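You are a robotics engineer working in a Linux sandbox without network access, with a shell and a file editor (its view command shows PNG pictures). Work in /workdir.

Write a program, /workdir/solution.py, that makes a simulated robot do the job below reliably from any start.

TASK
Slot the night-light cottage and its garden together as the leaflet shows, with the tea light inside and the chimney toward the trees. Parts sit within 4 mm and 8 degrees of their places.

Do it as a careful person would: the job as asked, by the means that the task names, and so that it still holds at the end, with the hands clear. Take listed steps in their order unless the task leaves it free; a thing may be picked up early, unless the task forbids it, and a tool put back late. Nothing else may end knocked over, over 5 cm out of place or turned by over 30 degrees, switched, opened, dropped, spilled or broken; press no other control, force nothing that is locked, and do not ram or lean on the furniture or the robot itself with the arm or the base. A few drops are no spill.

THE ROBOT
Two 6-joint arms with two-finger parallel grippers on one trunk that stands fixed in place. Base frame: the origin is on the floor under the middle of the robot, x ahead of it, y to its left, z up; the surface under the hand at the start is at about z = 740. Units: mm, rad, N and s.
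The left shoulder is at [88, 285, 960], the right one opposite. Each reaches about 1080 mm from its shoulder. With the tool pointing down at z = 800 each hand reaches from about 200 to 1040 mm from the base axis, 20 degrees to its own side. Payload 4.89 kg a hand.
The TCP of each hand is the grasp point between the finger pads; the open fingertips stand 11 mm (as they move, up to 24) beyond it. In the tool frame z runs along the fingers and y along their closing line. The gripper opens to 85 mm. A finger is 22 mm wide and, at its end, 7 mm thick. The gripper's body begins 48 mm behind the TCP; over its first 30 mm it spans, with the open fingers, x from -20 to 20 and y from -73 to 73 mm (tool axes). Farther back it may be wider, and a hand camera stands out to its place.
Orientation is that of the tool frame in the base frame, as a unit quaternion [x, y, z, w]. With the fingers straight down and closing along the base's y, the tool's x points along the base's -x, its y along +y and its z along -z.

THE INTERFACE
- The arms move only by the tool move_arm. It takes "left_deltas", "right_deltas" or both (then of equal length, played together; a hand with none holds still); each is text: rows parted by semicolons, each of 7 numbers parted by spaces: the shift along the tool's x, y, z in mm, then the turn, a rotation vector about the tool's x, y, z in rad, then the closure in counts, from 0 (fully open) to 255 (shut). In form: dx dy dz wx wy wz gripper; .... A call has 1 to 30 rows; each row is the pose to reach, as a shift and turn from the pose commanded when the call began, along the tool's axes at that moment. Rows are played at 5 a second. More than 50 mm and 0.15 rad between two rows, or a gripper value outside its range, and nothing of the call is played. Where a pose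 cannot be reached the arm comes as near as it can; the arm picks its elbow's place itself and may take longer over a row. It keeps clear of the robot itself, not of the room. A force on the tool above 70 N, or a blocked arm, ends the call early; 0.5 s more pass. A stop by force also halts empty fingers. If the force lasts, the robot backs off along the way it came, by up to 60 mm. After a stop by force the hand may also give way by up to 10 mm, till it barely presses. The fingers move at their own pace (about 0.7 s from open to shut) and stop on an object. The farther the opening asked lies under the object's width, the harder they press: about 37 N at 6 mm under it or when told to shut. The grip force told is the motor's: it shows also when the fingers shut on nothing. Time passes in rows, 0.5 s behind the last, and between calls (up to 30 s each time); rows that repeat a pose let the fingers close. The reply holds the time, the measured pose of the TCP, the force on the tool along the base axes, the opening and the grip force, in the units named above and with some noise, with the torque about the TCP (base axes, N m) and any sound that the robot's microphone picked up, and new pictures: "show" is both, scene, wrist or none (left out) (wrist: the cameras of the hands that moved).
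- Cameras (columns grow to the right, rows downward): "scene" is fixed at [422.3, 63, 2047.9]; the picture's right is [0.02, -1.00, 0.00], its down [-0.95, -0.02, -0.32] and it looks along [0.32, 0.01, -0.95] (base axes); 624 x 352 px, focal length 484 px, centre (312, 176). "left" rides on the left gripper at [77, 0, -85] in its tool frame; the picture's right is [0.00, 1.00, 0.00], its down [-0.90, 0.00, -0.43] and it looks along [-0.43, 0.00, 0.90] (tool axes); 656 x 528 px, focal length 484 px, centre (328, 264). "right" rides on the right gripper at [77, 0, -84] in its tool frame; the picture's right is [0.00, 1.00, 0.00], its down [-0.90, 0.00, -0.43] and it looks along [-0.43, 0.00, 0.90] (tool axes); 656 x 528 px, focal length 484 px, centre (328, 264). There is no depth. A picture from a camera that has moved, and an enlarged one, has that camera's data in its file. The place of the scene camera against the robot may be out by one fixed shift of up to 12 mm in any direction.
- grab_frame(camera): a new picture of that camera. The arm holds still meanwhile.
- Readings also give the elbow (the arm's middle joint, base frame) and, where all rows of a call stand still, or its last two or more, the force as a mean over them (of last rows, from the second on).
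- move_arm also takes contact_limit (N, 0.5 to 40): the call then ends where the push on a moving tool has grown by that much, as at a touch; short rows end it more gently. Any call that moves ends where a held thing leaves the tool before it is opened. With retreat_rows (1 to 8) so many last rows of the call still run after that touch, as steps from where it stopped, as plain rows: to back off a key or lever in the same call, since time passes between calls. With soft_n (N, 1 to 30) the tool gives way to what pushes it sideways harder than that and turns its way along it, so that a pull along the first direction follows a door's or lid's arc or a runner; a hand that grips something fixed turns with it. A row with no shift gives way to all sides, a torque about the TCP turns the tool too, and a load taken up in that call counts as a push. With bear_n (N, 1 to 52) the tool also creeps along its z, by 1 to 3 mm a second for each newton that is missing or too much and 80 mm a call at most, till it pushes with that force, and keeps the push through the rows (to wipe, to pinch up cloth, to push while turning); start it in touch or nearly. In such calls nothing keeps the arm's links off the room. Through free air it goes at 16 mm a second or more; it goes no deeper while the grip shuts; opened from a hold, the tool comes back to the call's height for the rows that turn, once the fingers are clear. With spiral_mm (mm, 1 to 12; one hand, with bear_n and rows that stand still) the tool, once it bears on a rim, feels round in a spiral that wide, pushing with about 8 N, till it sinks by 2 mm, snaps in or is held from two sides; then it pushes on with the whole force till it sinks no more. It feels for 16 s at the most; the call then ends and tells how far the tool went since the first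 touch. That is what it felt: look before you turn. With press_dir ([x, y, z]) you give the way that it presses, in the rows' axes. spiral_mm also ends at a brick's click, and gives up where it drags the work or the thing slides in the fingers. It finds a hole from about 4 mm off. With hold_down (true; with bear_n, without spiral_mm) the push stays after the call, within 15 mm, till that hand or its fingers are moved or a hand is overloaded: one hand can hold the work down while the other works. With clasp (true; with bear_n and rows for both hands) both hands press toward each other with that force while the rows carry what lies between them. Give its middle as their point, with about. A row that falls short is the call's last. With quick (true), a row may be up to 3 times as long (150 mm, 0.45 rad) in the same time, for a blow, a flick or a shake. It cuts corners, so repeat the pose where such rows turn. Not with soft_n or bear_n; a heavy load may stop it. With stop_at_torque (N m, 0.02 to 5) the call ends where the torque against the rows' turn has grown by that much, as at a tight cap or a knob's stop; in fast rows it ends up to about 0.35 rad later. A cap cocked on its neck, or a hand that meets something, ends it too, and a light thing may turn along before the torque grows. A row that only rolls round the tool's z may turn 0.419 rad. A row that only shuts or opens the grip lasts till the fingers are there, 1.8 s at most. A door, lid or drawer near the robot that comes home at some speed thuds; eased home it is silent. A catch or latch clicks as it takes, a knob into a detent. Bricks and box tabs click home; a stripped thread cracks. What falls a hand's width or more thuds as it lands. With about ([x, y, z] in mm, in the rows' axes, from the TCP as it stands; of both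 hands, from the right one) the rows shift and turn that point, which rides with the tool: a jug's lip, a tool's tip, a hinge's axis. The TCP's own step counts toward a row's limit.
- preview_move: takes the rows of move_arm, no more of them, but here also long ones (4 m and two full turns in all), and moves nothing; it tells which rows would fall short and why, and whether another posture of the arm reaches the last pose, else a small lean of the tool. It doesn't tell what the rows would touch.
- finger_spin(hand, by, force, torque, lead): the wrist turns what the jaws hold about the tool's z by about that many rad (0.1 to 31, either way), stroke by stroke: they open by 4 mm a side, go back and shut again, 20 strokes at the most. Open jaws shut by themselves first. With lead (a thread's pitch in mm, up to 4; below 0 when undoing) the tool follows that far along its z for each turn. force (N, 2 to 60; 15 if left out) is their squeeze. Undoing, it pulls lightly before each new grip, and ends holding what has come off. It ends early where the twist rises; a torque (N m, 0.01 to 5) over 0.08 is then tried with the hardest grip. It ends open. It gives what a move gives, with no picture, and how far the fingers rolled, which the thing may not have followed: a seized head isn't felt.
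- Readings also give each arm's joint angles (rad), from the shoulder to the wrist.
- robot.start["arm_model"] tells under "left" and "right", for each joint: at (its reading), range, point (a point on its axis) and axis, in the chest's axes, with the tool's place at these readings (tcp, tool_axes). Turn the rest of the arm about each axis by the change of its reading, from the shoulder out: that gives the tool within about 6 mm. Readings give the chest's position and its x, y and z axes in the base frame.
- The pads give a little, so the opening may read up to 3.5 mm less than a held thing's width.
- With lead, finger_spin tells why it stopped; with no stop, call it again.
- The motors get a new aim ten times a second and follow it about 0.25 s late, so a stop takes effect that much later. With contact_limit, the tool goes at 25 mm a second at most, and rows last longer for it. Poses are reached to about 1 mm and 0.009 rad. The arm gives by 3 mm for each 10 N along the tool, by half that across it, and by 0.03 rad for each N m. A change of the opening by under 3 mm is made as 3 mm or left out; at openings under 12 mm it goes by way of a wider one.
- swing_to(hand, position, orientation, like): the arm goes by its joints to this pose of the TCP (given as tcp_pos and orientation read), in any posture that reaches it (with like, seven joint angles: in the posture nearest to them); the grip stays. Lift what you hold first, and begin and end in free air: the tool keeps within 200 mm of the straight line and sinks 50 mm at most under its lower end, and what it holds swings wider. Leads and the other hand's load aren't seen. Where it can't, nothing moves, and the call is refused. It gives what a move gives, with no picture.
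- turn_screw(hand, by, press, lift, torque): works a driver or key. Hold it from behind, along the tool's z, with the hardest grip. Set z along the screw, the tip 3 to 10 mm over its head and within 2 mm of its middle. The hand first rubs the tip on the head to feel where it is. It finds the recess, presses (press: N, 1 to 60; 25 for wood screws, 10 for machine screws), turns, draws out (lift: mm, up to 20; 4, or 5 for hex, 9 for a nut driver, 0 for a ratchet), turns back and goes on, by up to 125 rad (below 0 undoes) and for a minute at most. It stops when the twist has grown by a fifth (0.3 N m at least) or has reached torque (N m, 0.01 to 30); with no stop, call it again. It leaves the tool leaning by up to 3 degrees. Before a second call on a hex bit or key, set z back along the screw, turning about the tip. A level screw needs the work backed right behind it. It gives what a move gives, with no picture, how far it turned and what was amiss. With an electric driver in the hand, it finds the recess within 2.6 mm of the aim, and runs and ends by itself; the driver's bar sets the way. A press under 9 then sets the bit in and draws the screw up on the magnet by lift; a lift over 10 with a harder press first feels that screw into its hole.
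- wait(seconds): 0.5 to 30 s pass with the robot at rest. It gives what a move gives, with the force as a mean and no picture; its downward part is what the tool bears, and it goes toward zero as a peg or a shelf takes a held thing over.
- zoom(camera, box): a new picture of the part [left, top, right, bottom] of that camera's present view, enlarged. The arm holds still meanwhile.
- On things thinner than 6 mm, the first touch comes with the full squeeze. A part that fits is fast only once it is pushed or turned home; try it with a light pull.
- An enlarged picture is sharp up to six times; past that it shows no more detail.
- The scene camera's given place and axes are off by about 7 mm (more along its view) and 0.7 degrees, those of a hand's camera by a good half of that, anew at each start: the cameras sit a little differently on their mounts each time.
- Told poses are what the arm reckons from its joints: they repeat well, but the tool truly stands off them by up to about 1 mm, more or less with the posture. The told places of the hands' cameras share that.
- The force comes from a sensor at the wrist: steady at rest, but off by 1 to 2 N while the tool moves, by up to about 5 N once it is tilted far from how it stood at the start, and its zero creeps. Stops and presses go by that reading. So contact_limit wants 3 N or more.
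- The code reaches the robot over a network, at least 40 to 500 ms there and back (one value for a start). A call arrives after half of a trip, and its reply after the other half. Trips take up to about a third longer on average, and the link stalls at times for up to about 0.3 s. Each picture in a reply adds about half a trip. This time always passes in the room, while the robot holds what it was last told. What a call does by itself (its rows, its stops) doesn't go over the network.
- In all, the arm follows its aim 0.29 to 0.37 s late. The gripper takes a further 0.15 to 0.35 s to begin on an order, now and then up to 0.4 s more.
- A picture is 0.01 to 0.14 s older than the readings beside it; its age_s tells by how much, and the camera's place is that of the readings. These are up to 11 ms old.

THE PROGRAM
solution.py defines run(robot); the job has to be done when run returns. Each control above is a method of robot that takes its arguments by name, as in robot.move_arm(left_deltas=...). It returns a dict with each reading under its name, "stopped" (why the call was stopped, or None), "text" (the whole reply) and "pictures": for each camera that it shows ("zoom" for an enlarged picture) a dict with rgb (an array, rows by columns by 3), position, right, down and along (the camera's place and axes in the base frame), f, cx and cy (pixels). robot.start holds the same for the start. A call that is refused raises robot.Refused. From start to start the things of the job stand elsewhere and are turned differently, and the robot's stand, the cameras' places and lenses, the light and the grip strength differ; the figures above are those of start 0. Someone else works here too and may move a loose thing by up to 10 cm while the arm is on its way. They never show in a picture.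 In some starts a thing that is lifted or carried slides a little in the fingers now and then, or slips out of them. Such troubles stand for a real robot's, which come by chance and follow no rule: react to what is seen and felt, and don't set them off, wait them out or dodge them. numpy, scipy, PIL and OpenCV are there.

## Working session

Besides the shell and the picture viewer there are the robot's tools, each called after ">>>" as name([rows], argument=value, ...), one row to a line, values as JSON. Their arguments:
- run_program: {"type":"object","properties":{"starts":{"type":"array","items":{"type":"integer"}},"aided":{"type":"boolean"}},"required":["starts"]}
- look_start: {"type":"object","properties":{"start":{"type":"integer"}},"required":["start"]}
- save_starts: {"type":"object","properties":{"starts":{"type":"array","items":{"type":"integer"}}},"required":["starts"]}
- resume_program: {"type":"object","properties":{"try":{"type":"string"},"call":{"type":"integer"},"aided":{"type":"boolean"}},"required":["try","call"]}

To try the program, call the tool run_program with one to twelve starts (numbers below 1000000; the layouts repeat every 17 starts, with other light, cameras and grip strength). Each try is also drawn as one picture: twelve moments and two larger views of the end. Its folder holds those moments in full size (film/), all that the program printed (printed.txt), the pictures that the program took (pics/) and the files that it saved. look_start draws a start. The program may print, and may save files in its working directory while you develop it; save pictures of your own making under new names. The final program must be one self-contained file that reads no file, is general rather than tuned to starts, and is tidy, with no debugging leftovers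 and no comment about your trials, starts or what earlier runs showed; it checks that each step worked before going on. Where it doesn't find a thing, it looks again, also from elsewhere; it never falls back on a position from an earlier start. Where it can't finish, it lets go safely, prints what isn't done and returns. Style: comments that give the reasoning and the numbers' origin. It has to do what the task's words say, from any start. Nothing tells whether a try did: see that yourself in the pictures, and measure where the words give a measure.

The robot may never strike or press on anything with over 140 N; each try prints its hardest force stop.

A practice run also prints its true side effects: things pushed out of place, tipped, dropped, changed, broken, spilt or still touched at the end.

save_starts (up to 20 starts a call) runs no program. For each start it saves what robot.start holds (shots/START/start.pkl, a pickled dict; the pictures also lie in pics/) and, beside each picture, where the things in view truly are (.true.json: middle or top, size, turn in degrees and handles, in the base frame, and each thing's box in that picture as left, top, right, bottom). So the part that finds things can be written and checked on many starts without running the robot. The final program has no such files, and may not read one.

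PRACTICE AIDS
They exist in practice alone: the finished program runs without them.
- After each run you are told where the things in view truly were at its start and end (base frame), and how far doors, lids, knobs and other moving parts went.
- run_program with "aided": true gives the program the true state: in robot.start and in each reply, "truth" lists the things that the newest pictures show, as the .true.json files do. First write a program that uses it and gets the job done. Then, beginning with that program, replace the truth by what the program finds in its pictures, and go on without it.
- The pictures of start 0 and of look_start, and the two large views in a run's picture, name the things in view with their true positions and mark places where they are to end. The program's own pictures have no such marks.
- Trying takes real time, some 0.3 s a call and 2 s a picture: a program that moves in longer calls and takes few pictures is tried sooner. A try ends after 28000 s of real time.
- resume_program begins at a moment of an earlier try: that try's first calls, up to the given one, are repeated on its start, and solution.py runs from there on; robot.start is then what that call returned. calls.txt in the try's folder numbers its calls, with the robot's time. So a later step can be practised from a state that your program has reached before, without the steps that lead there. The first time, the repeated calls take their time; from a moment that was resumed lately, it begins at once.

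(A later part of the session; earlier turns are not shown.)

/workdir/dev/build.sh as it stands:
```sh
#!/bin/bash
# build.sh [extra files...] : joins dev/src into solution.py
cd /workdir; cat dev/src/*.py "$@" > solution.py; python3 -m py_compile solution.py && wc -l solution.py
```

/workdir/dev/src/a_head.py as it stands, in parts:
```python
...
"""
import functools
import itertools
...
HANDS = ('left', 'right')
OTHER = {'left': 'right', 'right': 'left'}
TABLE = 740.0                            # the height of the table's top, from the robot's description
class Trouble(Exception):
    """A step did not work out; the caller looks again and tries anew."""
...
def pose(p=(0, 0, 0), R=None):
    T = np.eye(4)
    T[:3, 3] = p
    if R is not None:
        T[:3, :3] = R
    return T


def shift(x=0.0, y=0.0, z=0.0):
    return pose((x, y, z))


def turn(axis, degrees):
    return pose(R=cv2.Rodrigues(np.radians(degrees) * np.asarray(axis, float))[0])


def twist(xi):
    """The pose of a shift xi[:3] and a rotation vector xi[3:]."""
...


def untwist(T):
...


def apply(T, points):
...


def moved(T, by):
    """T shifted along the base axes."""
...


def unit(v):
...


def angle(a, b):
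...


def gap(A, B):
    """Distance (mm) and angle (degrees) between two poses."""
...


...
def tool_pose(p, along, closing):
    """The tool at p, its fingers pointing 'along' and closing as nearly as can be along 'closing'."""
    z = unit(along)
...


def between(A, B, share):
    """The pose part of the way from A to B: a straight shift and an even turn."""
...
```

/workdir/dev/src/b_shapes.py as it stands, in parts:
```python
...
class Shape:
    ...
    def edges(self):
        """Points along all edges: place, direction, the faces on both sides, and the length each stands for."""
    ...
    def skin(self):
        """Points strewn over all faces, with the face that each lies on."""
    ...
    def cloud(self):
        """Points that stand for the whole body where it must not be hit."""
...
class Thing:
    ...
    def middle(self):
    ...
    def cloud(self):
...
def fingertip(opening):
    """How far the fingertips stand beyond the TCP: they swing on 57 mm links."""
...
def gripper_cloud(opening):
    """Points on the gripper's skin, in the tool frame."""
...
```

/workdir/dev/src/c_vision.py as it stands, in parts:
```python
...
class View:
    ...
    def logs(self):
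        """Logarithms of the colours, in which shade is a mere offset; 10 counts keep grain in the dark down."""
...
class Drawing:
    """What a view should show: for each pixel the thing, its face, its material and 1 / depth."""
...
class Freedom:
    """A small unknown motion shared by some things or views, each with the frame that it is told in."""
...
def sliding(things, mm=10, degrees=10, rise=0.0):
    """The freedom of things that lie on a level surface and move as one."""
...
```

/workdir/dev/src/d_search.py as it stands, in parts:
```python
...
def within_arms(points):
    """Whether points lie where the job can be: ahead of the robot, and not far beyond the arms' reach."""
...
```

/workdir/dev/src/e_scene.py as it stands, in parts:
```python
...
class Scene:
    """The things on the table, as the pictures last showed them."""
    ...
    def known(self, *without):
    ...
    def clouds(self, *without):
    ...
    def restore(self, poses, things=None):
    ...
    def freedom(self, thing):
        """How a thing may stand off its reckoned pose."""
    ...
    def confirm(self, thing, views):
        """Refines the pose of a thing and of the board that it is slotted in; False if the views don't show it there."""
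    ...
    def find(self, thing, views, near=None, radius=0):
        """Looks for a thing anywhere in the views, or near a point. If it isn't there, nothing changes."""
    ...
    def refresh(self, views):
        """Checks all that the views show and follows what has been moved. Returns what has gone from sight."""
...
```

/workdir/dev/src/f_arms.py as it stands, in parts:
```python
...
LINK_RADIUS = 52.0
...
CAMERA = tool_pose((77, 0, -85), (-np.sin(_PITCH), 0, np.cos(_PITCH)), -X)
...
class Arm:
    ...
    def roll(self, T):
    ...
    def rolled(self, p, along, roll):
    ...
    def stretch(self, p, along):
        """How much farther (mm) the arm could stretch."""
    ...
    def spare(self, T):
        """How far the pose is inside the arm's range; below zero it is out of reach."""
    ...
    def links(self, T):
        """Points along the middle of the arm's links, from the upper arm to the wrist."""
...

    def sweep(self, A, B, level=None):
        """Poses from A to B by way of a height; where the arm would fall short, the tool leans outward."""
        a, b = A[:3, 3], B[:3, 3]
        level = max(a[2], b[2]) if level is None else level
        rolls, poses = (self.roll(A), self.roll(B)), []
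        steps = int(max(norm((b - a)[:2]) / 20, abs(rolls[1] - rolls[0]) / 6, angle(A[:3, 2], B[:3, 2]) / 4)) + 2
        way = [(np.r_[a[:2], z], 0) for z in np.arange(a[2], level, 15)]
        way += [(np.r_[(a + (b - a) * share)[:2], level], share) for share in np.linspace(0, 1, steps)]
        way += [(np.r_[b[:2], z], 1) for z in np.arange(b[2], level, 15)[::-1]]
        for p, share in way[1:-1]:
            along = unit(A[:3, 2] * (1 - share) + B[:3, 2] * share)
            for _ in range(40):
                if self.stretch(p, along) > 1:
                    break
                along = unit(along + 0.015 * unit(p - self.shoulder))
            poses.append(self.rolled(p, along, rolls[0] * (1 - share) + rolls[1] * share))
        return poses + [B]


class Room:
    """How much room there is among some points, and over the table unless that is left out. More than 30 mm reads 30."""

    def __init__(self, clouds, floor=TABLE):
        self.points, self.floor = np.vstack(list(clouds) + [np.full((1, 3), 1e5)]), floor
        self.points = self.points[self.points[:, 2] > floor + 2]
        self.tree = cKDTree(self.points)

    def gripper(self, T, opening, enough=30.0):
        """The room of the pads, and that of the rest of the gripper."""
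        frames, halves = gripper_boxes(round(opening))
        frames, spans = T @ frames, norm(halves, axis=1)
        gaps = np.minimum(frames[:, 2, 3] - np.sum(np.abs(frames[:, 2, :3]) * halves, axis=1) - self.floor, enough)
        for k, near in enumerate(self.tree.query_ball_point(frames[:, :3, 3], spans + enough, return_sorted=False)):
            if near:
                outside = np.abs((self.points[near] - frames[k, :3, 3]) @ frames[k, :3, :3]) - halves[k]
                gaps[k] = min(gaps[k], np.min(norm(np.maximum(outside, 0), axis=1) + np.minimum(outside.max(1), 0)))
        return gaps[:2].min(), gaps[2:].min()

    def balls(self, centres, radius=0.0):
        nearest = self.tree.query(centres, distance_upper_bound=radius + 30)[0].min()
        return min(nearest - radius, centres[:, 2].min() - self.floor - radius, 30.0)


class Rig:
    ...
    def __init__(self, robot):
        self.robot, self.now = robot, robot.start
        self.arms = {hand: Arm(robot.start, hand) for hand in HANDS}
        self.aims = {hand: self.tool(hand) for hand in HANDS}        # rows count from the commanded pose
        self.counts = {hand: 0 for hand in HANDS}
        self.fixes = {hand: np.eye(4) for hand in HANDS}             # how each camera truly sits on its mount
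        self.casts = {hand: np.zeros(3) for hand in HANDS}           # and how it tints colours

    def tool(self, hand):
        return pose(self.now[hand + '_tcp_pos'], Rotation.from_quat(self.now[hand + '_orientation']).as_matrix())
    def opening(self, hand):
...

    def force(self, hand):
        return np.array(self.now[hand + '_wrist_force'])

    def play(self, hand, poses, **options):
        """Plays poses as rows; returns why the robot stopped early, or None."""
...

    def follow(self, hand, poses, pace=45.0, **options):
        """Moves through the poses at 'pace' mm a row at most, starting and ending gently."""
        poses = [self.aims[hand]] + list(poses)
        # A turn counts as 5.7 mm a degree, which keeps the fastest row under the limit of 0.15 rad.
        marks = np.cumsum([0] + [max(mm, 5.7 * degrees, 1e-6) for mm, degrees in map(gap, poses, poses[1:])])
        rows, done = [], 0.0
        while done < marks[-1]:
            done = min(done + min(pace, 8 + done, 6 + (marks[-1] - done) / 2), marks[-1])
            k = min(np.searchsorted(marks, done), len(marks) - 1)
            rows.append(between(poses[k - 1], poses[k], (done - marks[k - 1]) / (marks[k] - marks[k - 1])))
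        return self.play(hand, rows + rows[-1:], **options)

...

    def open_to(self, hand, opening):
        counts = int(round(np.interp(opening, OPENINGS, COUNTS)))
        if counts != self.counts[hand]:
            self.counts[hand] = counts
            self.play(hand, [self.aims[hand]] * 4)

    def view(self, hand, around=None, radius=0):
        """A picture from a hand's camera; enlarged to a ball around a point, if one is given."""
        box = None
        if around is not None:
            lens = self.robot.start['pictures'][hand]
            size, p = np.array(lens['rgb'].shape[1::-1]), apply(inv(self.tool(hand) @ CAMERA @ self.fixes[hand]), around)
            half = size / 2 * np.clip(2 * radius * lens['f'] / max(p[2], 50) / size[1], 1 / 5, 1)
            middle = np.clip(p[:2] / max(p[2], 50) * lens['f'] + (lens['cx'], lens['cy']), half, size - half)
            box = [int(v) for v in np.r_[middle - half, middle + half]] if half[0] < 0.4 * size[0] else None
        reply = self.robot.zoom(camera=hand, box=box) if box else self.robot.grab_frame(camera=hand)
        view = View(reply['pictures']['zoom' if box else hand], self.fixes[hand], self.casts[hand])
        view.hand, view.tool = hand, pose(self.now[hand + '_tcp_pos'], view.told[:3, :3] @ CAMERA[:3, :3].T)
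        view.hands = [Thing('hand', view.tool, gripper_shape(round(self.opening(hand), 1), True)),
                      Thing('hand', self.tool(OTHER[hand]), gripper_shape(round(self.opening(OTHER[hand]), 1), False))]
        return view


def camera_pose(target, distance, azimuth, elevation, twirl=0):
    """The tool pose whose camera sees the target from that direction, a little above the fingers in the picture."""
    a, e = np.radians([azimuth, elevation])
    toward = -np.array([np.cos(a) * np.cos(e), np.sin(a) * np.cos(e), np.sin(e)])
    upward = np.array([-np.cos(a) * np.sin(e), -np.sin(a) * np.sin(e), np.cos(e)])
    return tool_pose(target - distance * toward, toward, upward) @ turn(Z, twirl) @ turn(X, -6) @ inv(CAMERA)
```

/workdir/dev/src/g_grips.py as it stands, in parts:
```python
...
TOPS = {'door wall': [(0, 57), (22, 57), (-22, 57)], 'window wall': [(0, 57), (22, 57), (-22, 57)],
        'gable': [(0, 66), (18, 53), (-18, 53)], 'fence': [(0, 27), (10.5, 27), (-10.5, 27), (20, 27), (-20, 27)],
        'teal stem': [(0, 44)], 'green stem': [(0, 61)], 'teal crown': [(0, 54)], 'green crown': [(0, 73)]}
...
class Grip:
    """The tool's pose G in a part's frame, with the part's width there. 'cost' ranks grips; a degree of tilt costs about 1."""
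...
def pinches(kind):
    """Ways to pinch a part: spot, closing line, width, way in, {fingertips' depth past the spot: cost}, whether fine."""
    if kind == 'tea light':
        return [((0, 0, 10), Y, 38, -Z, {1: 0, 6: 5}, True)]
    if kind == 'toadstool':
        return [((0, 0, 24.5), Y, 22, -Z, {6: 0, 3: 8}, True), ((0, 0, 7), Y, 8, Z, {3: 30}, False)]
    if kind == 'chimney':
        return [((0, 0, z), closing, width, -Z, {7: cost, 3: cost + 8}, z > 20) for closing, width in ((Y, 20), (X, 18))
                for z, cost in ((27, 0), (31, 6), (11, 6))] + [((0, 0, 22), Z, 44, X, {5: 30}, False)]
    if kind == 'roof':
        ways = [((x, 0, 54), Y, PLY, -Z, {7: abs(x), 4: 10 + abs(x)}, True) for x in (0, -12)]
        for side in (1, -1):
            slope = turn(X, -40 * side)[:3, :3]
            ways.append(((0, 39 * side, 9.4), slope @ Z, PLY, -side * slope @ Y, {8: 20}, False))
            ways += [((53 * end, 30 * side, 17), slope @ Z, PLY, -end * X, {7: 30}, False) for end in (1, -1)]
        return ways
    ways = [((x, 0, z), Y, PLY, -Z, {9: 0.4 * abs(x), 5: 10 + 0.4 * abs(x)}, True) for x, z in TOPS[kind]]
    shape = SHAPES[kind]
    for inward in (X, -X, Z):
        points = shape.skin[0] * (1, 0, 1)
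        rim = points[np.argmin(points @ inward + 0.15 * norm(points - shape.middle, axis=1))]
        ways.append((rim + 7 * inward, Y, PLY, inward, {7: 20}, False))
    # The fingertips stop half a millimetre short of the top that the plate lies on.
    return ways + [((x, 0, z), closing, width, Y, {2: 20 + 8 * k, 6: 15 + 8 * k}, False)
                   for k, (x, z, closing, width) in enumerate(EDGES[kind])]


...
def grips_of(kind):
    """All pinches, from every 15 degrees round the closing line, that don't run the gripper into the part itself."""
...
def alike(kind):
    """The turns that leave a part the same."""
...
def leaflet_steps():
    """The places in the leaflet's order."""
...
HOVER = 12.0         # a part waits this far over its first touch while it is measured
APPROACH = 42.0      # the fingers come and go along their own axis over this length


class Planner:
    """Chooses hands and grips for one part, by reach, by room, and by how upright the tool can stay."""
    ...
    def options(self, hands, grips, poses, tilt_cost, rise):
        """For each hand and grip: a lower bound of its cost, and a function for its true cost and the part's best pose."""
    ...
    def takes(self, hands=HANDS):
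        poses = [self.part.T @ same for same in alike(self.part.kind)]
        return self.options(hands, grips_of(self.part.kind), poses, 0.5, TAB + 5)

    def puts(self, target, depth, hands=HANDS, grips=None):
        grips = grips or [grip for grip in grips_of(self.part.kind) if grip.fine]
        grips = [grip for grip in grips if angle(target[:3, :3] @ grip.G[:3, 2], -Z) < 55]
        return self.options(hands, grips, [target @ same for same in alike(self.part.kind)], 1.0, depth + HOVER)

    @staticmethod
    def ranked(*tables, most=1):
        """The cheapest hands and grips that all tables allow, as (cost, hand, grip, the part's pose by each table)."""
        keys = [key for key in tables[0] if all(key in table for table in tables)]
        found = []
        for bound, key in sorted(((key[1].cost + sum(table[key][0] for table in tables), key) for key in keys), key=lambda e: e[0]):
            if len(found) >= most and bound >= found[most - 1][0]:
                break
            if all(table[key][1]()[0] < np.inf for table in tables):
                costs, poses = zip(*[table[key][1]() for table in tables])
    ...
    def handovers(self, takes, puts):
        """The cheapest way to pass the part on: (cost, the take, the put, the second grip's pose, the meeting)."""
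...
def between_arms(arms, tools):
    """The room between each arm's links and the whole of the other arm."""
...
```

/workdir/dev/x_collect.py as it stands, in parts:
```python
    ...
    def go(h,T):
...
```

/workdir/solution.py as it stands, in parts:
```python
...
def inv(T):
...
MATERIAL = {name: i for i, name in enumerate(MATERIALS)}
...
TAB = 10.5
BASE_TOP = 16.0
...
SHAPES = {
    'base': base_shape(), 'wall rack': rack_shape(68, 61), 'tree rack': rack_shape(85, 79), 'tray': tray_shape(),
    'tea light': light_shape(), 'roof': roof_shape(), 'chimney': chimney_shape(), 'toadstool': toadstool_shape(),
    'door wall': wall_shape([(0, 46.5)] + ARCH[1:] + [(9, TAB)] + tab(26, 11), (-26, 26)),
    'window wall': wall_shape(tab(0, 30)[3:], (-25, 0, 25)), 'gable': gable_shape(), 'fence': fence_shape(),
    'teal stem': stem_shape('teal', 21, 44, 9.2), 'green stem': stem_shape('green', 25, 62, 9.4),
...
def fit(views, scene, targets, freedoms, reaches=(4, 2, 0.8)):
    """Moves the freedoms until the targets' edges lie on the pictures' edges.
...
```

```bash
cd /workdir/dev; python3 - <<'E'
p='src/f_arms.py'; s=open(p).read()
a=s.index("    def sweep(self"); b=s.index("class Room:")
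s=s[:a]+'''    def sweep(self, A, B, level):
        """The poses of the three legs from A to B: up to a height, across, and down."""
        a, b, rolls = A[:3, 3], B[:3, 3], (self.roll(A), self.roll(B))

        def stage(share, z):
            p, along = np.r_[(a + (b - a) * share)[:2], z], unit(A[:3, 2] * (1 - share) + B[:3, 2] * share)
            for _ in range(40):          # where the arm would fall short, the tool leans outward
                if self.stretch(p, along) < 1:
                    along = unit(along + 0.015 * unit(p - self.shoulder))
            return self.rolled(p, along, rolls[0] * (1 - share) + rolls[1] * share)
        steps = int(max(norm((b - a)[:2]) / 20, abs(rolls[1] - rolls[0]) / 6, angle(A[:3, 2], B[:3, 2]) / 4)) + 2
        up, down = [np.linspace(low, level, int((level - low) / 15) + 2) for low in (a[2], b[2])]
        return ([stage(0, z) for z in up[1:]], [stage(share, level) for share in np.linspace(0, 1, steps)[1:]],
                [stage(1, z) for z in down[-2:0:-1]] + [B])


'''+s[b:]
s=s.replace('''            for _ in range(40):          # where the arm would fall short, the tool leans outward
                if self.stretch(p, along) < 1:
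                    along = unit(along + 0.015 * unit(p - self.shoulder))
''','''            for _ in range(40):          # where the arm would fall short, the tool leans outward
                if self.stretch(p, along) > 0:
                    break
                along = unit(along + 0.015 * unit(p - self.shoulder))
''')
a=s.index("    def follow(self"); b=s.index("    def open_to(")
s=s[:a]+'''    def follow(self, hand, *legs, pace=45.0, **options):
        """Moves through the poses of each leg at 'pace' mm a row at most, starting and ending each gently."""
        rows = [self.aims[hand]]
        for leg in legs:
            poses, done = [rows[-1]] + list(leg), 0.0
            # A turn counts as 5.7 mm a degree, which keeps the fastest row under the limit of 0.15 rad.
            marks = np.cumsum([0] + [max(mm, 5.7 * degrees, 1e-6) for mm, degrees in map(gap, poses, poses[1:])])
            while done < marks[-1]:
                done = min(done + min(pace, 8 + done, 6 + (marks[-1] - done) / 2), marks[-1])
                k = min(np.searchsorted(marks, done), len(marks) - 1)
                rows.append(between(poses[k - 1], poses[k], (done - marks[k - 1]) / (marks[k] - marks[k - 1])))
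        return self.play(hand, rows[1:] + rows[-1:], **options)

    def steer(self, hand, T, **options):
        """A short straight move that also takes up what the tool stands off its aim.

        Only half of that is taken up: the joints move in steps, so part of it is new at every pose.
        """
        self.aims[hand] = between(self.aims[hand], self.tool(hand), 0.5)
        return self.follow(hand, [T], pace=12, **options)

'''+s[b:]
s=s.replace("""        self.casts = {hand: np.zeros(3) for hand in HANDS}           # and how it tints colours
""","""        self.casts = {hand: np.zeros(3) for hand in HANDS}           # and how it tints colours
        self.slack = 5.0                                             # how far off that may still be, in mm
""").replace("self.fixes[hand], self.casts[hand])","self.fixes[hand], self.casts[hand], self.slack)")
s=s.replace('''
    def force(self, hand):
        return np.array(self.now[hand + '_wrist_force'])
''','')
a=s.index("def camera_pose")
s=s[:a]+'''def bearing(azimuth, elevation):
    a, e = np.radians([azimuth, elevation])
    return np.array([np.cos(a) * np.cos(e), np.sin(a) * np.cos(e), np.sin(e)])


def camera_pose(target, distance, azimuth, elevation, twirl=0):
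    """The tool pose whose camera sees the target from that direction, 6 degrees off the picture's middle and clear of the fingers."""
    away = bearing(azimuth, elevation)
    return tool_pose(target + distance * away, -away, bearing(azimuth, elevation + 90)) @ turn(Z, twirl) @ turn(X, -6) @ inv(CAMERA)

'''
open(p,'w').write(s)
E
cat > src/h_mover.py <<'E'


# ---------------------------------------------------------------- moving about and looking

# Where each hand looks (x, and y on its own side) and from which azimuth and elevation, to see the whole table.
STATIONS = ((720, 330, 180, 74), (950, 290, 125, 65), (940, 50, 170, 60), (720, 70, 180, 74))
ROOMY = 22.0         # the room kept on the way: things are known to a few mm, and the arm trails its aim


def exposure(points, others, away):
    """How many 5 mm cells of the points an eye far off in that direction sees among the other points."""
    local = np.vstack([points, others]) @ tool_pose(0, away, Z + 0.01 * Y)[:3, :3]
    order = np.argsort(-local[:, 2])
    foremost = np.unique(np.round(local[order, :2] / 5) @ (1, 1000), return_index=True)[1]
    return np.sum(order[foremost] < len(points))


class Mover(Rig):
    """Moves the hands, and what they hold, clear of the scene, and keeps the scene up to date."""

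    def __init__(self, robot):
        super().__init__(robot)
        self.scene, self.rng = Scene(), np.random.default_rng(0)
        self.loads = {}                  # for each hand that holds something: the part and the grip

    def free_hands(self, near):
        return sorted((hand for hand in HANDS if hand not in self.loads), key=lambda hand: norm(near - self.arms[hand].shoulder))

    def holds(self, hand, width):
        """Whether the fingers stand on something that wide; the pads give by up to 3.5 mm."""
        return -4 < self.opening(hand) - width < 3

    def play(self, hand, poses, **options):
        stopped = super().play(hand, poses, **options)
        for holder, (part, grip) in list(self.loads.items()):
            part.T = self.tool(holder) @ inv(grip.G)
            if not self.holds(holder, grip.width):
                del self.loads[holder]
                part.state = 'lost'
                raise Trouble('the %s slipped out of the fingers' % part.kind)
        return stopped

    def hand_cloud(self, hand, T=None):
        return apply(self.tool(hand) if T is None else T, gripper_cloud(round(self.opening(hand))))

    def clearance(self, hand, T, room):
        """The least room that the hand, its arm and its load have at T."""
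        gaps = [*room.gripper(T, self.opening(hand)), room.balls(self.arms[hand].links(T)[-12:], LINK_RADIUS),
                between_arms(self.arms, {hand: T, OTHER[hand]: self.tool(OTHER[hand])})]
        if hand in self.loads:
            part, grip = self.loads[hand]
            gaps.append(room.balls(apply(T @ inv(grip.G), part.shape.cloud[::3])))
        return min(gaps)

    def route(self, hand, goal, lowest):
        """The lowest clear way to the goal that crosses at 'lowest' or above, as its three legs; None if there is none."""
        start, load = self.aims[hand], self.loads.get(hand, ())[:1]
        room = Room(self.scene.clouds(*load) + [self.hand_cloud(OTHER[hand])])
        ends = [(T, min(self.clearance(hand, T, room) - 1.5, 2)) for T in (start, goal)]

        def clear(T):
            # Straight over either end there need be no more room than that end has itself.
            needed = min(least + 0.5 * norm((T - end)[:2, 3]) + max(gap(T, end)[1] - 8, 0) for end, least in ends)
            return self.clearance(hand, T, room) >= min(needed, ROOMY)
        for level in max(start[2, 3], goal[2, 3], lowest) + np.arange(0, 250, 20):
            legs = self.arms[hand].sweep(start, goal, level)
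            if all(clear(T) for T in legs[1] + legs[0] + legs[2]):
                return legs
        return None

    def travel(self, hand, goal, stay_at=None):
        """Takes a hand to a pose, or only to the spot above it at the height 'stay_at' or more."""
        # Crossing with 70 mm under the fingers and the load clears loose things, wherever someone has put them.
        below = TAB + (self.tool(hand)[2, 3] - self.loads[hand][0].cloud[:, 2].min() if hand in self.loads else fingertip(0))
        far = norm((goal - self.aims[hand])[:2, 3]) > 30
        lowest = max(stay_at or 0, far * (TABLE + 60 + below))
        legs = self.route(hand, goal, lowest)
        if legs is None and OTHER[hand] not in self.loads and self.park(OTHER[hand]):
            legs = self.route(hand, goal, lowest)
        if legs is None:
            raise Trouble('the %s hand has no clear way' % hand)
        legs = legs[:2] if stay_at else legs
        if self.follow(hand, *legs) or gap(self.tool(hand), legs[-1][-1])[0] > 10:
            self.aims[hand] = self.tool(hand)
            raise Trouble('the %s hand was held up on its way' % hand)

    def park(self, hand):
        """Takes a hand out of the way; False if it is there already, or can't go."""
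        rest = self.arms[hand].rest
        legs = gap(self.tool(hand), rest)[0] > 20 and self.route(hand, rest, 0)
        return bool(legs) and not self.follow(hand, *legs)

    def aim(self, hands, target, worth, beside=None):
        """Turns one hand's camera on the target from the direction that is worth most, clear of the other hand's poses."""
        room = Room(self.scene.clouds(), TABLE + 90)
        # A little chance in the ranking makes a second look come from elsewhere.
        directions = sorted(itertools.product(range(0, 360, 15), (30, 42, 55, 70)),
                            key=lambda d: -worth(bearing(*d)) * self.rng.uniform(0.9, 1))
        for (azimuth, elevation), distance, twirl, hand in itertools.product(directions, (310, 390), (0, 45, -45), hands):
            T, arm, other = camera_pose(target, distance, azimuth, elevation, twirl), self.arms[hand], OTHER[hand]
            others = beside or [self.tool(other) if other in self.loads else self.arms[other].rest]
            if (arm.spare(T) > 5 and T[0, 3] > 450 and abs(T[1, 3]) < 600 and T[2, 2] < -0.6
                    and min(*room.gripper(T, 85), room.balls(arm.links(T)[-12:], LINK_RADIUS)) >= 30
                    and all(between_arms(self.arms, {hand: T, other: tool}) > 45 for tool in others)):
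                if other not in self.loads and not beside:
                    self.park(other)
                self.travel(hand, T)
                self.open_to(hand, 85)
                return hand
        raise Trouble('there is no place to look from')

    def look(self, points, count, radius, subjects=()):
        """Pictures of the points from 'count' sides, each taking in that radius round them."""
        target, views = points.mean(0), []
        hiding = np.vstack(self.scene.clouds(*subjects) + [self.hand_cloud(hand) for hand in self.loads] + [Z])
        hiding = hiding[norm(hiding - target, axis=1) < 230]
        seen = functools.lru_cache(None)(lambda *away: exposure(points, hiding, np.array(away)))
        for _ in range(count):
            hand = self.aim(self.free_hands(target), target, lambda away: seen(*away) * np.prod(
                [min(angle(away, view.T[:3, 3] - target) / 50, 1) for view in views]))
            views.append(self.view(hand, target, radius))
        return views

    def survey(self, swing=0):
        """Pictures of the whole table; 'swing' turns their directions, for a second look."""
        views = []
        for hand in self.free_hands(Y):
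            side = self.arms[hand].side
            if OTHER[hand] not in self.loads:
                self.park(OTHER[hand])
            for x, y, azimuth, elevation in STATIONS:
                T = camera_pose(np.array([x, y * side, TABLE]), 460, (azimuth + swing) * side, elevation)
                with contextlib.suppress(Trouble):
                    self.travel(hand, T)
                    self.open_to(hand, 85)
                    views.append(self.view(hand))
        return views

    def calibrate(self, hand, surveyed):
        """Finds how a camera sits and tints, from pictures of the base from several sides; False if they disagree."""
        base, side, views = self.scene.base, self.arms[hand].side, []
        for wish in (bearing(180, 50), bearing(90 * side, 50), bearing(-120 * side, 70)):
            self.aim([hand], base.middle, lambda away: 1 / (10 + angle(away, wish)))
            views.append(self.view(hand))
        own, start, results = views + [view for view in surveyed if view.hand == hand], base.T, []
        # The error along the view is the largest and the hardest to see, so three guesses of it are tried.
        for forward in (-7, 0, 7):
            base.T = start
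            for view in own:
                view.T, view.slack = view.told @ shift(z=forward), 0
            freedoms = [Freedom([(view, view.T) for view in own], (5, 5, 8), 0.7), sliding([base], 8, 2)]
            share = fit(own, [base], [base], freedoms, (10, 6, 4, 2, 1, 0.8))[0][0]
            results.append((share, inv(own[0].told) @ own[0].T, base.T))
        _, self.fixes[hand], base.T = max(results, key=lambda result: result[0])
        lawn = []
        for view in own:
            view.T, view.slack = view.told @ self.fixes[hand], 0.7
            drawing = Drawing(view, [base])
            lawn.append(view.logs[drawing.materials[drawing.code] == MATERIAL['lawn']] @ TO_TONE)
        self.casts[hand] = np.median(np.vstack(lawn), axis=0) - TONES['lawn'][1]
        for view in own:
            view.cast = self.casts[hand]
        scores = [fit([view], [base], [base], [], (1.5,))[0] for view in own]
        return all(share > 0.45 for share, length in scores if length > 500)

    def get_bearings(self):
        """Calibrates both cameras and finds everything."""
        scene = self.scene
        for swing in (0, 25, -20, 0):
            views = self.survey(swing)
            if scene.find(scene.base, views):
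                scene.find(scene.leaflet, views)
                if all(self.calibrate(hand, views) for hand in HANDS):
                    break
        else:
            raise Trouble('the base was not found')
        self.slack = 0.7                 # the arms' own error
        missing = [thing for thing in scene.things[1:] if thing.state != 'slotted' and not scene.find(thing, views)]
        if missing:
            views = self.survey(25)
            for thing in missing:
                scene.find(thing, views)

    def hunt(self, thing):
        """Looks for a thing round where it last was, then all over the table from one side and another."""
        scene, thing.state = self.scene, 'lost'
        spot = np.r_[thing.middle[:2], TABLE + BASE_TOP]
        if within_arms(spot):
            patch = spot + [(x, y, 4) for x in range(-90, 91, 5) for y in range(-90, 91, 5)]
            views = self.look(patch, 3, 200)
            scene.refresh(views)
            if scene.find(thing, views, spot, 250):
                return
        for swing in (0, 25):
            views = self.survey(swing)
            scene.refresh(views)
            if scene.find(thing, views):
                return
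        raise Trouble('the %s was not found' % thing.kind)

    def review(self, thing):
        """Looks closely at a thing, and at what is round it, until its pose is sure. Returns the last views."""
        scene = self.scene
        for _ in range(4):
            board = thing.on if thing.state == 'slotted' else None
            if thing not in scene.known():
                self.hunt(board or thing)
            spot, loose = thing.middle, board is None and thing.kind not in FIXTURES
            views = self.look(thing.cloud, 1 + loose, thing.shape.radius + 70, [thing])
            gone = scene.refresh(views)
            if scene.find(thing, views, thing.middle, 60) if loose else scene.confirm(thing, views):
                for other in gone:
                    with contextlib.suppress(Trouble):
                        self.hunt(other)
                if norm(thing.middle - spot) < 25:
                    return views
            else:
                (board if board and not scene.confirm(board, views) else thing).state = 'lost'
        raise Trouble('the %s could not be made out' % thing.kind)
E
sed -i 's/^import functools$/import contextlib\nimport functools/' src/a_head.py
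```

```text
(no output)
```

```bash
cd /workdir/dev; cat > src/i_hands.py <<'E'


# ---------------------------------------------------------------- handling things

TOUCH = 5.0          # newtons that count as a touch; the force reads 1 to 2 N off while the tool moves
# How far (mm) and by how many degrees a held part is supposed to have slid, when it isn't seen where it was gripped.
SLIDES = ((0, 0), (6, 0), (0, 12), (0, -12), (12, 0), (6, 14), (6, -14), (0, 27), (0, -27), (6, 42), (6, -42))


class Hands(Mover):
    """Grips, measures, passes on, sets down and draws near."""

    def planner(self, part):
        return Planner(self.arms, self.scene.known(), part)

    def back_off(self, hand):
        self.follow(hand, [self.aims[hand] @ shift(z=-APPROACH)], pace=12)

    def close_on(self, hand, part, grip):
        """Runs the open fingers in from their waiting place and grips."""
        T = part.T @ grip.G
        self.steer(hand, T @ shift(z=6 - APPROACH))
        self.steer(hand, T, contact_limit=TOUCH)
        if gap(self.tool(hand), T)[0] < 3:
            self.open_to(hand, max(grip.width - 8, 0))       # 6 mm under the width gives the full squeeze
            if self.holds(hand, grip.width):
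                self.loads[hand], part.state, part.on = (part, grip), 'held', None
                return
            self.open_to(hand, max(grip.opening, self.opening(hand) + 6))
        self.back_off(hand)
        raise Trouble('the fingers did not get hold of the %s' % part.kind)

    def release(self, hand, state):
        part, grip = self.loads.pop(hand)
        part.state = state
        self.open_to(hand, grip.opening)
        self.back_off(hand)

    def take(self, part, plan, views):
        """Picks a part up as planned, after a last look from just over it. Returns the hand."""
        (_, hand, grip, part.T), scene = plan[:4], self.scene
        planned = part.T
        self.open_to(hand, grip.opening)
        self.travel(hand, planned @ grip.G @ shift(z=-APPROACH))
        close = self.view(hand)
        close.slack = 0                  # this camera rides with the fingers, so its picture sets the aim
        there = scene.confirm(part, [close] + views) and gap(planned, part.T)[0] < 5
        if not there or fit([close], scene.known(), [part], [], (1.5,))[0][0] < 0.35:
            raise Trouble('the %s is no longer where it was' % part.kind)
        self.close_on(hand, part, grip)
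        self.follow(hand, [moved(self.aims[hand], LIFT * Z)], pace=6)
        return hand

    def gauge(self, hand, views, against=()):
        """Measures how the load lies in the fingers, and the base and the parts in 'against' with it.

        The first view sets the frame. Whatever its camera is off by then moves load and base alike.
        """
        (part, grip), scene, tool = self.loads[hand], self.scene, self.tool(hand)
        pads, before, best = tool @ shift(z=fingertip(grip.width) - 6), scene.poses(), (-np.inf, 0, None)
        views[0].slack, wobble = 0, 1.5 if part.kind in TOPS else 4
        for sunk, turned in SLIDES:
            scene.restore(before)
            part.T = moved(pads @ turn(Y, turned) @ inv(pads) @ tool @ inv(grip.G), -sunk * Z)
            # Flat pads leave a part free to slide between them and to turn about their closing line, and little else.
            freedoms = [Freedom([(part, pads)], (4, 1.5, 4), (wobble, 6, wobble))] + [scene.freedom(thing) for thing in against]
            share, length = fit(views, scene.known(), [part, *against], freedoms, (4, 2, 1, 0.7))[0]
            best = max(best, ((2 * share - 1) * length, share, scene.poses()), key=lambda result: result[0])
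            if share > 0.72:
                break
        scene.restore(best[2] if best[1] >= SURE else before)
        if best[1] < SURE:
            raise Trouble('the %s could not be made out in the fingers' % part.kind)
        self.loads[hand] = part, Grip(inv(part.T) @ tool, grip.width)

    def hand_over(self, hand, plan):
        """Passes the load to the other hand in the air."""
        (part, grip), other, (_, _, put, G, meeting) = self.loads[hand], OTHER[hand], plan
        second = Grip(G, put[2].width)
        self.park(other)
        self.open_to(other, second.opening)
        self.travel(hand, meeting @ grip.G)
        self.travel(other, meeting @ G @ shift(z=-80))
        for back in (APPROACH + 10, APPROACH):
            self.gauge(hand, [self.view(other), self.view(hand)])
            if min(Room([self.hand_cloud(hand)], -1e4).gripper(part.T @ G, second.opening)) < 1:
                raise Trouble('the %s has slid, and the other hand has no room' % part.kind)
            self.steer(other, part.T @ G @ shift(z=-back))
        self.close_on(other, part, second)
        self.release(hand, 'held')
        self.back_off(hand)
        self.park(hand)

    def table_poses(self, part, R, avoid=()):
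        """Poses on free spots of the table, near the robot's middle if can be, with the part turned as R but for its heading."""
        fixtures = np.vstack([thing.cloud for thing in self.scene.known() if thing.kind in BOARDS])
        # Only between the things that were found on it is the table known to be there.
        low, high = fixtures.min(0), fixtures.max(0)
        spots = np.array(list(itertools.product(np.arange(self.front + 25, high[0], 20), np.arange(low[1] - 60, high[1] + 60, 20))))
        free = cKDTree(np.vstack(self.scene.clouds(part) + list(avoid))[:, :2]).query(spots)[0] - part.shape.radius
        worth = np.minimum(free, 45) - 0.08 * norm(spots - (720, 0), axis=1)
        turned = pose(R=R) @ pose(-part.shape.middle)
        height = TABLE - apply(turned, part.shape.corners)[:, 2].min()
        return [shift(*spots[k], height) @ turn(Z, heading) @ turned
                for k in np.argsort(-worth)[:200][::-1][::-8] if free[k] > 12 for heading in range(0, 360, 45)]

    def set_down(self, hand, avoid=()):
        """Stands the load on a free spot of the table, or lays it there as it is held."""
        part, grip = self.loads[hand]
        planner = self.planner(part)
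        for R in (np.eye(3), part.T[:3, :3]):
            poses = self.table_poses(part, R, avoid)
            plan = poses and planner.ranked(planner.options([hand], [grip], poses, 0.5, LIFT))
            if plan:
                T = plan[0][3] @ grip.G
                self.travel(hand, moved(T, LIFT * Z))
                self.follow(hand, [moved(T, -3 * Z)], pace=3, contact_limit=3.5)
                return self.release(hand, 'resting')
        raise Trouble('there is no spot to set the %s down' % part.kind)

    def set_aside(self, part, avoid=()):
        views, planner = self.review(part), self.planner(part)
        takes = planner.takes(self.free_hands(part.middle))
        plan = planner.ranked(takes, planner.stands(self.table_poses(part, np.eye(3), avoid))) or planner.ranked(takes)
        if not plan:
            raise Trouble('the %s is in the way and can not be gripped' % part.kind)
        self.set_down(self.take(part, plan[0], views), avoid)

    def in_the_way(self, board, by):
        """The things that a board would come within 8 mm of, and nearer than it is, if it slid so."""
        steps, blockers = np.linspace(0, 1, 12)[:, None, None] * (by @ board.T[:3, :3])[:2], []
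        for thing in self.scene.known(board):
            if thing.on is not board and thing.state in ('resting', 'leaning'):
                gaps = np.min(np.max(np.abs(apply(inv(board.T), thing.cloud[::3])[:, :2] - steps) - board.shape.high[:2], axis=2), axis=1)
                blockers += [thing] * bool(gaps.min() < min(8, gaps[0] - 0.5))
        return blockers

    def draw_near(self, board, goals):
        """Slides a board so that the hands reach the goals (hand, point) on it. False if that isn't worth while."""
        def shortfall(by):
            return sum(max(0, 15 - self.arms[hand].stretch(point + by, -Z)) for hand, point in goals)
        # The base is the work itself; any other board has to stay within 5 cm of where it stood.
        span, step = (160, 10) if board is self.scene.base else (45, 5)
        shifts = [np.array([x, y, 0.0]) for x in range(-span, 1, step) for y in range(-span, span + 1, step)]
        slid = 0 if board is self.scene.base else self.slid.get(board, 0)
        shifts = [by for by in shifts if norm(by + slid) <= span - 2 and board.cloud[:, 0].min() + by[0] > self.front]
        best = shortfall(0) - 12, None, []
        for cost, by in sorted(((shortfall(by) + 0.2 * norm(by), by) for by in shifts), key=lambda entry: entry[0]):
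            blockers = self.in_the_way(board, by) if cost < best[0] else None
            if blockers is not None and not any(thing.kind in FIXTURES for thing in blockers):
                best = min(best, (cost + 40 * len(blockers), by, blockers), key=lambda entry: entry[0])
        _, by, blockers = best
        if by is None:
            return False
        for thing in blockers:
            self.set_aside(thing, [board.cloud + by * share for share in (0.5, 1)])
        self.drag(board, by)
        return True

    def drag(self, board, by):
        """Slides a board with the shut fingers pressed on a bare spot of its top."""
        scene, views = self.scene, self.review(board)
        if self.in_the_way(board, by):
            raise Trouble('the %s has no room to slide' % board.kind)
        riders = [thing for thing in scene.known() if thing.on is board]
        with_riders, without = Room(scene.clouds(board)), Room(scene.clouds(board, *riders))
        top = board.shape.skin[0][board.shape.skin[0][:, 2] > board.shape.high[2] - 0.5]
        top = top[cKDTree(board.shape.edges[0]).query(top)[0] > 12]
        for spot, hand, heading in itertools.product(sorted(top[::5], key=norm), self.free_hands(board.middle), range(0, 360, 45)):
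            T, arm = moved(board.T @ pose(spot) @ turn(Z, heading) @ turn(X, 180), fingertip(0) * Z), self.arms[hand]
            if (min(arm.spare(moved(T, APPROACH * Z)), arm.spare(moved(T, by))) > 3 and abs(arm.roll(T)) < 120
                    and min(with_riders.gripper(T, 0) + with_riders.gripper(moved(T, APPROACH * Z), 0)) > 6
                    and min(min(without.gripper(moved(T, by * share), 0)) for share in (0.33, 0.67, 1)) > 10):
                break
        else:
            raise Trouble('the %s has no spot to press on' % board.kind)
        start = board.T
        self.open_to(hand, 0)
        self.travel(hand, moved(T, APPROACH * Z))
        if not scene.confirm(board, [self.view(hand)]) or gap(start, board.T)[0] > 4:
            raise Trouble('the %s is no longer where it was' % board.kind)
        self.follow(hand, [moved(T, -4 * Z)], pace=5, contact_limit=TOUCH)
        # Under 30 N the pads grip the board far better than the table does, so it follows them.
        pressed = self.aims[hand]
        self.play(hand, [moved(pressed, by * share) for share in np.clip(np.linspace(-0.25, 1.08, 30), 0, 1)], bear_n=30)
        went = (self.tool(hand) - pressed)[:3, 3] * (1, 1, 0)
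        for thing in [board] + riders:
            thing.T = moved(thing.T, went)
        self.slid[board] = self.slid.get(board, 0) + went
        self.back_off(hand)
        self.review(board)
E
cat > src/j_job.py <<'E'


# ---------------------------------------------------------------- the job

class Job(Hands):
    """Fills the places one by one, as the leaflet shows."""

    def __init__(self, robot):
        super().__init__(robot)
        self.places, self.filled = leaflet_steps(), {}

    def supports(self, place):
        return [need for need in place.needs if need in self.filled and need.kind != 'tea light']

    def target(self, place):
        """Where the place is now: on the base, and as the parts that take it lean in their slots."""
        nominal = self.scene.base.T @ place.T
        offsets = [untwist(inv(nominal) @ self.filled[need].T @ inv(need.T) @ place.T) for need in self.supports(place)]
        return nominal @ twist(np.mean(offsets or [np.zeros(6)], axis=0))

    def seat(self, part, place):
        """Counts the part as in its place if it is well inside the 4 mm and 8 degrees that are asked for."""
        nominal = self.scene.base.T @ place.T
        T = min((part.T @ same for same in alike(part.kind)), key=lambda T: gap(T, nominal)[1])
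        degrees = angle(T[:3, 2], nominal[:3, 2]) if part.kind in ROUND else gap(T, nominal)[1]
        if norm(part.middle - apply(nominal, part.shape.middle)) > 3.2 or degrees > 6.5:
            return False
        part.T, part.state, part.on, self.filled[place] = T, 'slotted', self.scene.base, part
        return True

    def spare_parts(self, kind):
        """The parts not yet fitted: first any that has gone astray, then the nearest."""
        parts = [thing for thing in self.scene.things if thing.kind == kind and thing not in self.filled.values()]
        return sorted(parts, key=lambda part: (part.state != 'lost', part.state == 'slotted', part.middle[0]))

    def bring_base(self):
        """Draws the base to where the hand on each part's side reaches that part's place."""
        goals = [(HANDS[int(self.spare_parts(place.kind)[0].middle[1] < 0)],
                  apply(self.target(place), SHAPES[place.kind].high * Z) + APPROACH * Z)
                 for place in self.places if place not in self.filled and place.kind not in ROUND]
        return self.draw_near(self.scene.base, goals)

    def bring_rack(self, part):
        rack = part.on
        return rack is not None and rack.kind in RACKS and self.draw_near(rack, [
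            (HANDS[int(rack.middle[1] < 0)], apply(rider.T, rider.shape.high * Z) + APPROACH * Z)
            for rider in self.scene.known() if rider.on is rack])

    def passing(self, planner, takes, place):
        """The plan for handing a part over from one of the takes, or None."""
        plan = planner.handovers(takes, planner.ranked(planner.puts(self.target(place), place.depth), most=80))
        return plan if plan[0] < np.inf else None

    def fetch(self, place):
        """Picks up a part for the place, if can be with the grip that fits it in."""
        scene = self.scene
        part = self.spare_parts(place.kind)[0]
        for thing in scene.known(part):
            if thing.on is scene.base and thing.state != 'slotted' and thing not in self.filled.values():
                self.set_aside(thing)
        for _ in range(3):
            views, planner = self.review(part), self.planner(part)
            if self.seat(part, place):
                return
            takes = planner.takes()
            plan = planner.ranked(takes, planner.puts(self.target(place), place.depth))
            if plan and plan[0][0] < 130 or not (self.bring_base() or self.bring_rack(part)):
                break
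        else:
            raise Trouble('the %s is still hard to reach' % part.kind)
        # Otherwise it needs a new grip on the way: a block is stood on the table for that, a plate handed over.
        if not plan and part.kind not in TOPS:
            plan = planner.ranked(takes, planner.stands(self.table_poses(part, np.eye(3))))
        if not plan:
            takes = planner.ranked(takes, most=80)
            passing = self.passing(planner, takes, place)
            plan = [passing[1]] if passing else takes
        if not plan:
            raise Trouble('the %s can not be gripped where it is' % part.kind)
        self.take(part, plan[0], views)

    def can_put(self, hand, place):
        """Whether the hand can fit its load in as it holds it; if so, the load's frame is turned to match the place's."""
        (part, grip), target = self.loads[hand], self.target(place)
        planner = self.planner(part)
        plan = planner.ranked(planner.puts(target, place.depth, [hand], [grip]))
        if plan:
            same = inv(target) @ plan[0][3]
            part.T, self.loads[hand] = part.T @ inv(same), (part, Grip(same @ grip.G, grip.width))
        return bool(plan)

    def grip_anew(self, hand, place):
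        part, grip = self.loads[hand]
        planner = self.planner(part)
        stands = part.kind not in TOPS and planner.ranked(planner.stands(self.table_poses(part, np.eye(3)), [hand], [grip]))
        passing = not stands and self.passing(planner, [(0, hand, grip)], place)
        if passing:
            self.hand_over(hand, passing)
        else:
            self.set_down(hand)

    def over(self, hand, place, height):
        """The tool's pose that holds the load so high over its place."""
        return self.target(place) @ shift(z=height) @ self.loads[hand][1].G

    def bring(self, hand, place):
        """Carries the load over its place, and has the other hand watch it there from the side."""
        (part, grip), scene, other = self.loads[hand], self.scene, OTHER[hand]
        hover, seat = self.over(hand, place, place.depth + HOVER), self.over(hand, place, 0)
        points = np.vstack([apply(T @ inv(grip.G), part.shape.cloud) for T in (hover, seat)])
        # It stays over all that stands on the base until the base has been seen again.
        top = max(thing.cloud[:, 2].max() for thing in scene.group(scene.base))
        self.travel(hand, hover, stay_at=seat[2, 3] - points[:, 2].min() + top + 10)
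        middle = points.mean(0)
        hiding = np.vstack([thing.cloud for thing in scene.group(scene.base)] + [self.hand_cloud(hand, hover)])
        own = (hover @ CAMERA)[:3, 3] - middle
        self.aim([other], middle, lambda away: exposure(points, hiding, away) * min(angle(away, own) / 60, 1),
                 [self.tool(hand), hover, seat, seat @ shift(z=-APPROACH)])
        views, start = [self.view(hand), self.view(other)], scene.base.T
        scene.refresh(views)
        if not scene.confirm(scene.base, views):
            self.hunt(scene.base)
        if max(gap(start, scene.base.T)) > 6:
            raise Trouble('the base has been moved')
        self.gauge(hand, views)
        self.travel(hand, self.over(hand, place, place.depth + HOVER))

    def both_views(self, hand, part):
        return [self.view(hand), self.view(OTHER[hand], part.middle - 10 * Z, part.shape.radius + 40)]

    def line_up(self, hand, place):
        """Measures the hovering load against its place, and corrects until little is left."""
        against = [self.scene.base] + [self.filled[need] for need in self.supports(place)]
        for _ in range(3):
            self.gauge(hand, self.both_views(hand, self.loads[hand][0]), against)
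            T = self.over(hand, place, place.depth + HOVER)
            if max(gap(self.tool(hand), T)) < 2.5:
                return
            pads, rest = self.planner(self.loads[hand][0]).room.gripper(self.over(hand, place, 0), self.loads[hand][1].width)
            if min(pads, rest) < -0.5 or self.arms[hand].spare(T) < -2:
                raise Trouble('it can not be fitted in as it is held')
            self.steer(hand, T)

    def lower(self, hand, place):
        """Lowers the load into its place, by feel where it catches. True if it went home."""
        part, target = self.loads[hand][0], self.target(place)

        def height():
            return apply(inv(target), part.T[:3, 3])[2]
        for clear in (7, 4, 2):
            self.steer(hand, self.over(hand, place, place.depth + clear))
        self.follow(hand, [self.over(hand, place, -3)], pace=4, contact_limit=TOUCH)
        if height() > 2:
            # The slots leave 0.2 mm a side, less than the arm's steps, so a part often lands on the rim.
            down = list(-target[:3, 2] @ self.aims[hand][:3, :3])
            self.play(hand, [self.aims[hand]] * 5, bear_n=10, press_dir=down, spiral_mm=4)
        return height() < 2

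    def fit_in(self, hand, place):
        part = self.loads[hand][0]
        self.bring(hand, place)
        for _ in range(3):
            self.line_up(hand, place)
            if self.lower(hand, place):
                break
            self.follow(hand, [self.over(hand, place, place.depth + HOVER)], pace=6)
        else:
            raise Trouble('it does not go in')
        self.release(hand, 'slotted')
        part.on = self.scene.base
        if not (self.scene.confirm(part, self.both_views(hand, part)) and self.seat(part, place)):
            part.state = 'leaning'
            raise Trouble('it is not seen to sit in its place')

    def fill(self, place):
        """Works at one place, from whatever state a mishap has left, until it is filled or eight attempts have failed."""
        mishaps = 0
        for _ in range(30):
            if place in self.filled or mishaps == 8:
                return
            try:
                hand = next(iter(self.loads), None)
                if hand is None:
                    self.fetch(place)
                elif self.loads[hand][0].kind != place.kind or mishaps in (3, 6):
                    mishaps += 1
                    self.set_down(hand)
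                elif self.can_put(hand, place):
                    self.fit_in(hand, place)
                else:
                    self.grip_anew(hand, place)
            except Trouble as trouble:
                mishaps += 1
                print('%s: %s' % (place.name, trouble))

    def inspect(self):
        """Looks at the work from four sides. A place whose part is plainly not in it counts as empty again."""
        scene, group = self.scene, self.scene.group(self.scene.base)
        views = self.look(np.vstack([thing.cloud for thing in group]), 4, 170, group)
        scene.refresh(views)
        for place, part in list(self.filled.items()):
            share, length = fit(views, scene.known(), [part, scene.base], [scene.freedom(part)], (4, 2, 1))[0]
            if length > 4 * part.shape.radius and (share < 0.4 or not self.seat(part, place)):
                print('%s: it no longer sits in its place' % place.name)
                del self.filled[place]
                part.state = 'leaning'

    def work(self):
        self.get_bearings()
        self.front = min(cloud[:, 0].min() for cloud in self.scene.clouds())
        for _ in range(3):
            for place in self.places:
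                if all(need in self.filled for need in place.needs):
                    self.fill(place)
            self.put_down_loads()
            self.inspect()
            if len(self.filled) == len(self.places):
                break

    def put_down_loads(self):
        for hand in list(self.loads):
            with contextlib.suppress(Trouble):
                self.set_down(hand)


def run(robot):
    job = Job(robot)
    try:
        job.work()
    except (Trouble, robot.Refused) as trouble:
        print('Stopped: %s' % trouble)
    with contextlib.suppress(Trouble, robot.Refused):
        job.put_down_loads()
        for hand in HANDS:
            job.park(hand)
    undone = [place.name for place in job.places if place not in job.filled]
    print('Not done: ' + ', '.join(undone) if undone else 'Done: all parts were seen in their places.')
E
python3 - <<'E'
p='src/g_grips.py'; s=open(p).read()
s=s.replace("APPROACH = 42.0      # the fingers come and go along their own axis over this length\n","APPROACH = 42.0      # the fingers come and go along their own axis over this length\nLIFT = 16.0          # a part is first lifted this far straight up, clear of a rack's slot\n")
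s=s.replace("poses, 0.5, TAB + 5)","poses, 0.5, LIFT)")
s=s.replace('''    @staticmethod
    def ranked(''','''    def stands(self, poses, hands=HANDS, grips=None):
        """The ways to stand the part upright at one of the poses."""
        grips = [grip for grip in grips or grips_of(self.part.kind) if angle(grip.G[:3, 2], -Z) < 65]
        return self.options(hands, grips, poses, 0.5, LIFT) if poses else {}

    @staticmethod
    def ranked(''')
open(p,'w').write(s)
p='src/i_hands.py'; s=open(p).read()
s=s.replace('''    def planner(self, part):''','''    def __init__(self, robot):
        super().__init__(robot)
        self.slid = {}                   # how far each board has been drawn
        self.front = None                # the least x at which the table is known to be there

    def planner(self, part):''').replace("np.argsort(-worth)[:200][::-1][::-8]","np.argsort(-worth)[:120:8]")
open(p,'w').write(s)
E
bash build.sh
```

```text
2029 solution.py
```

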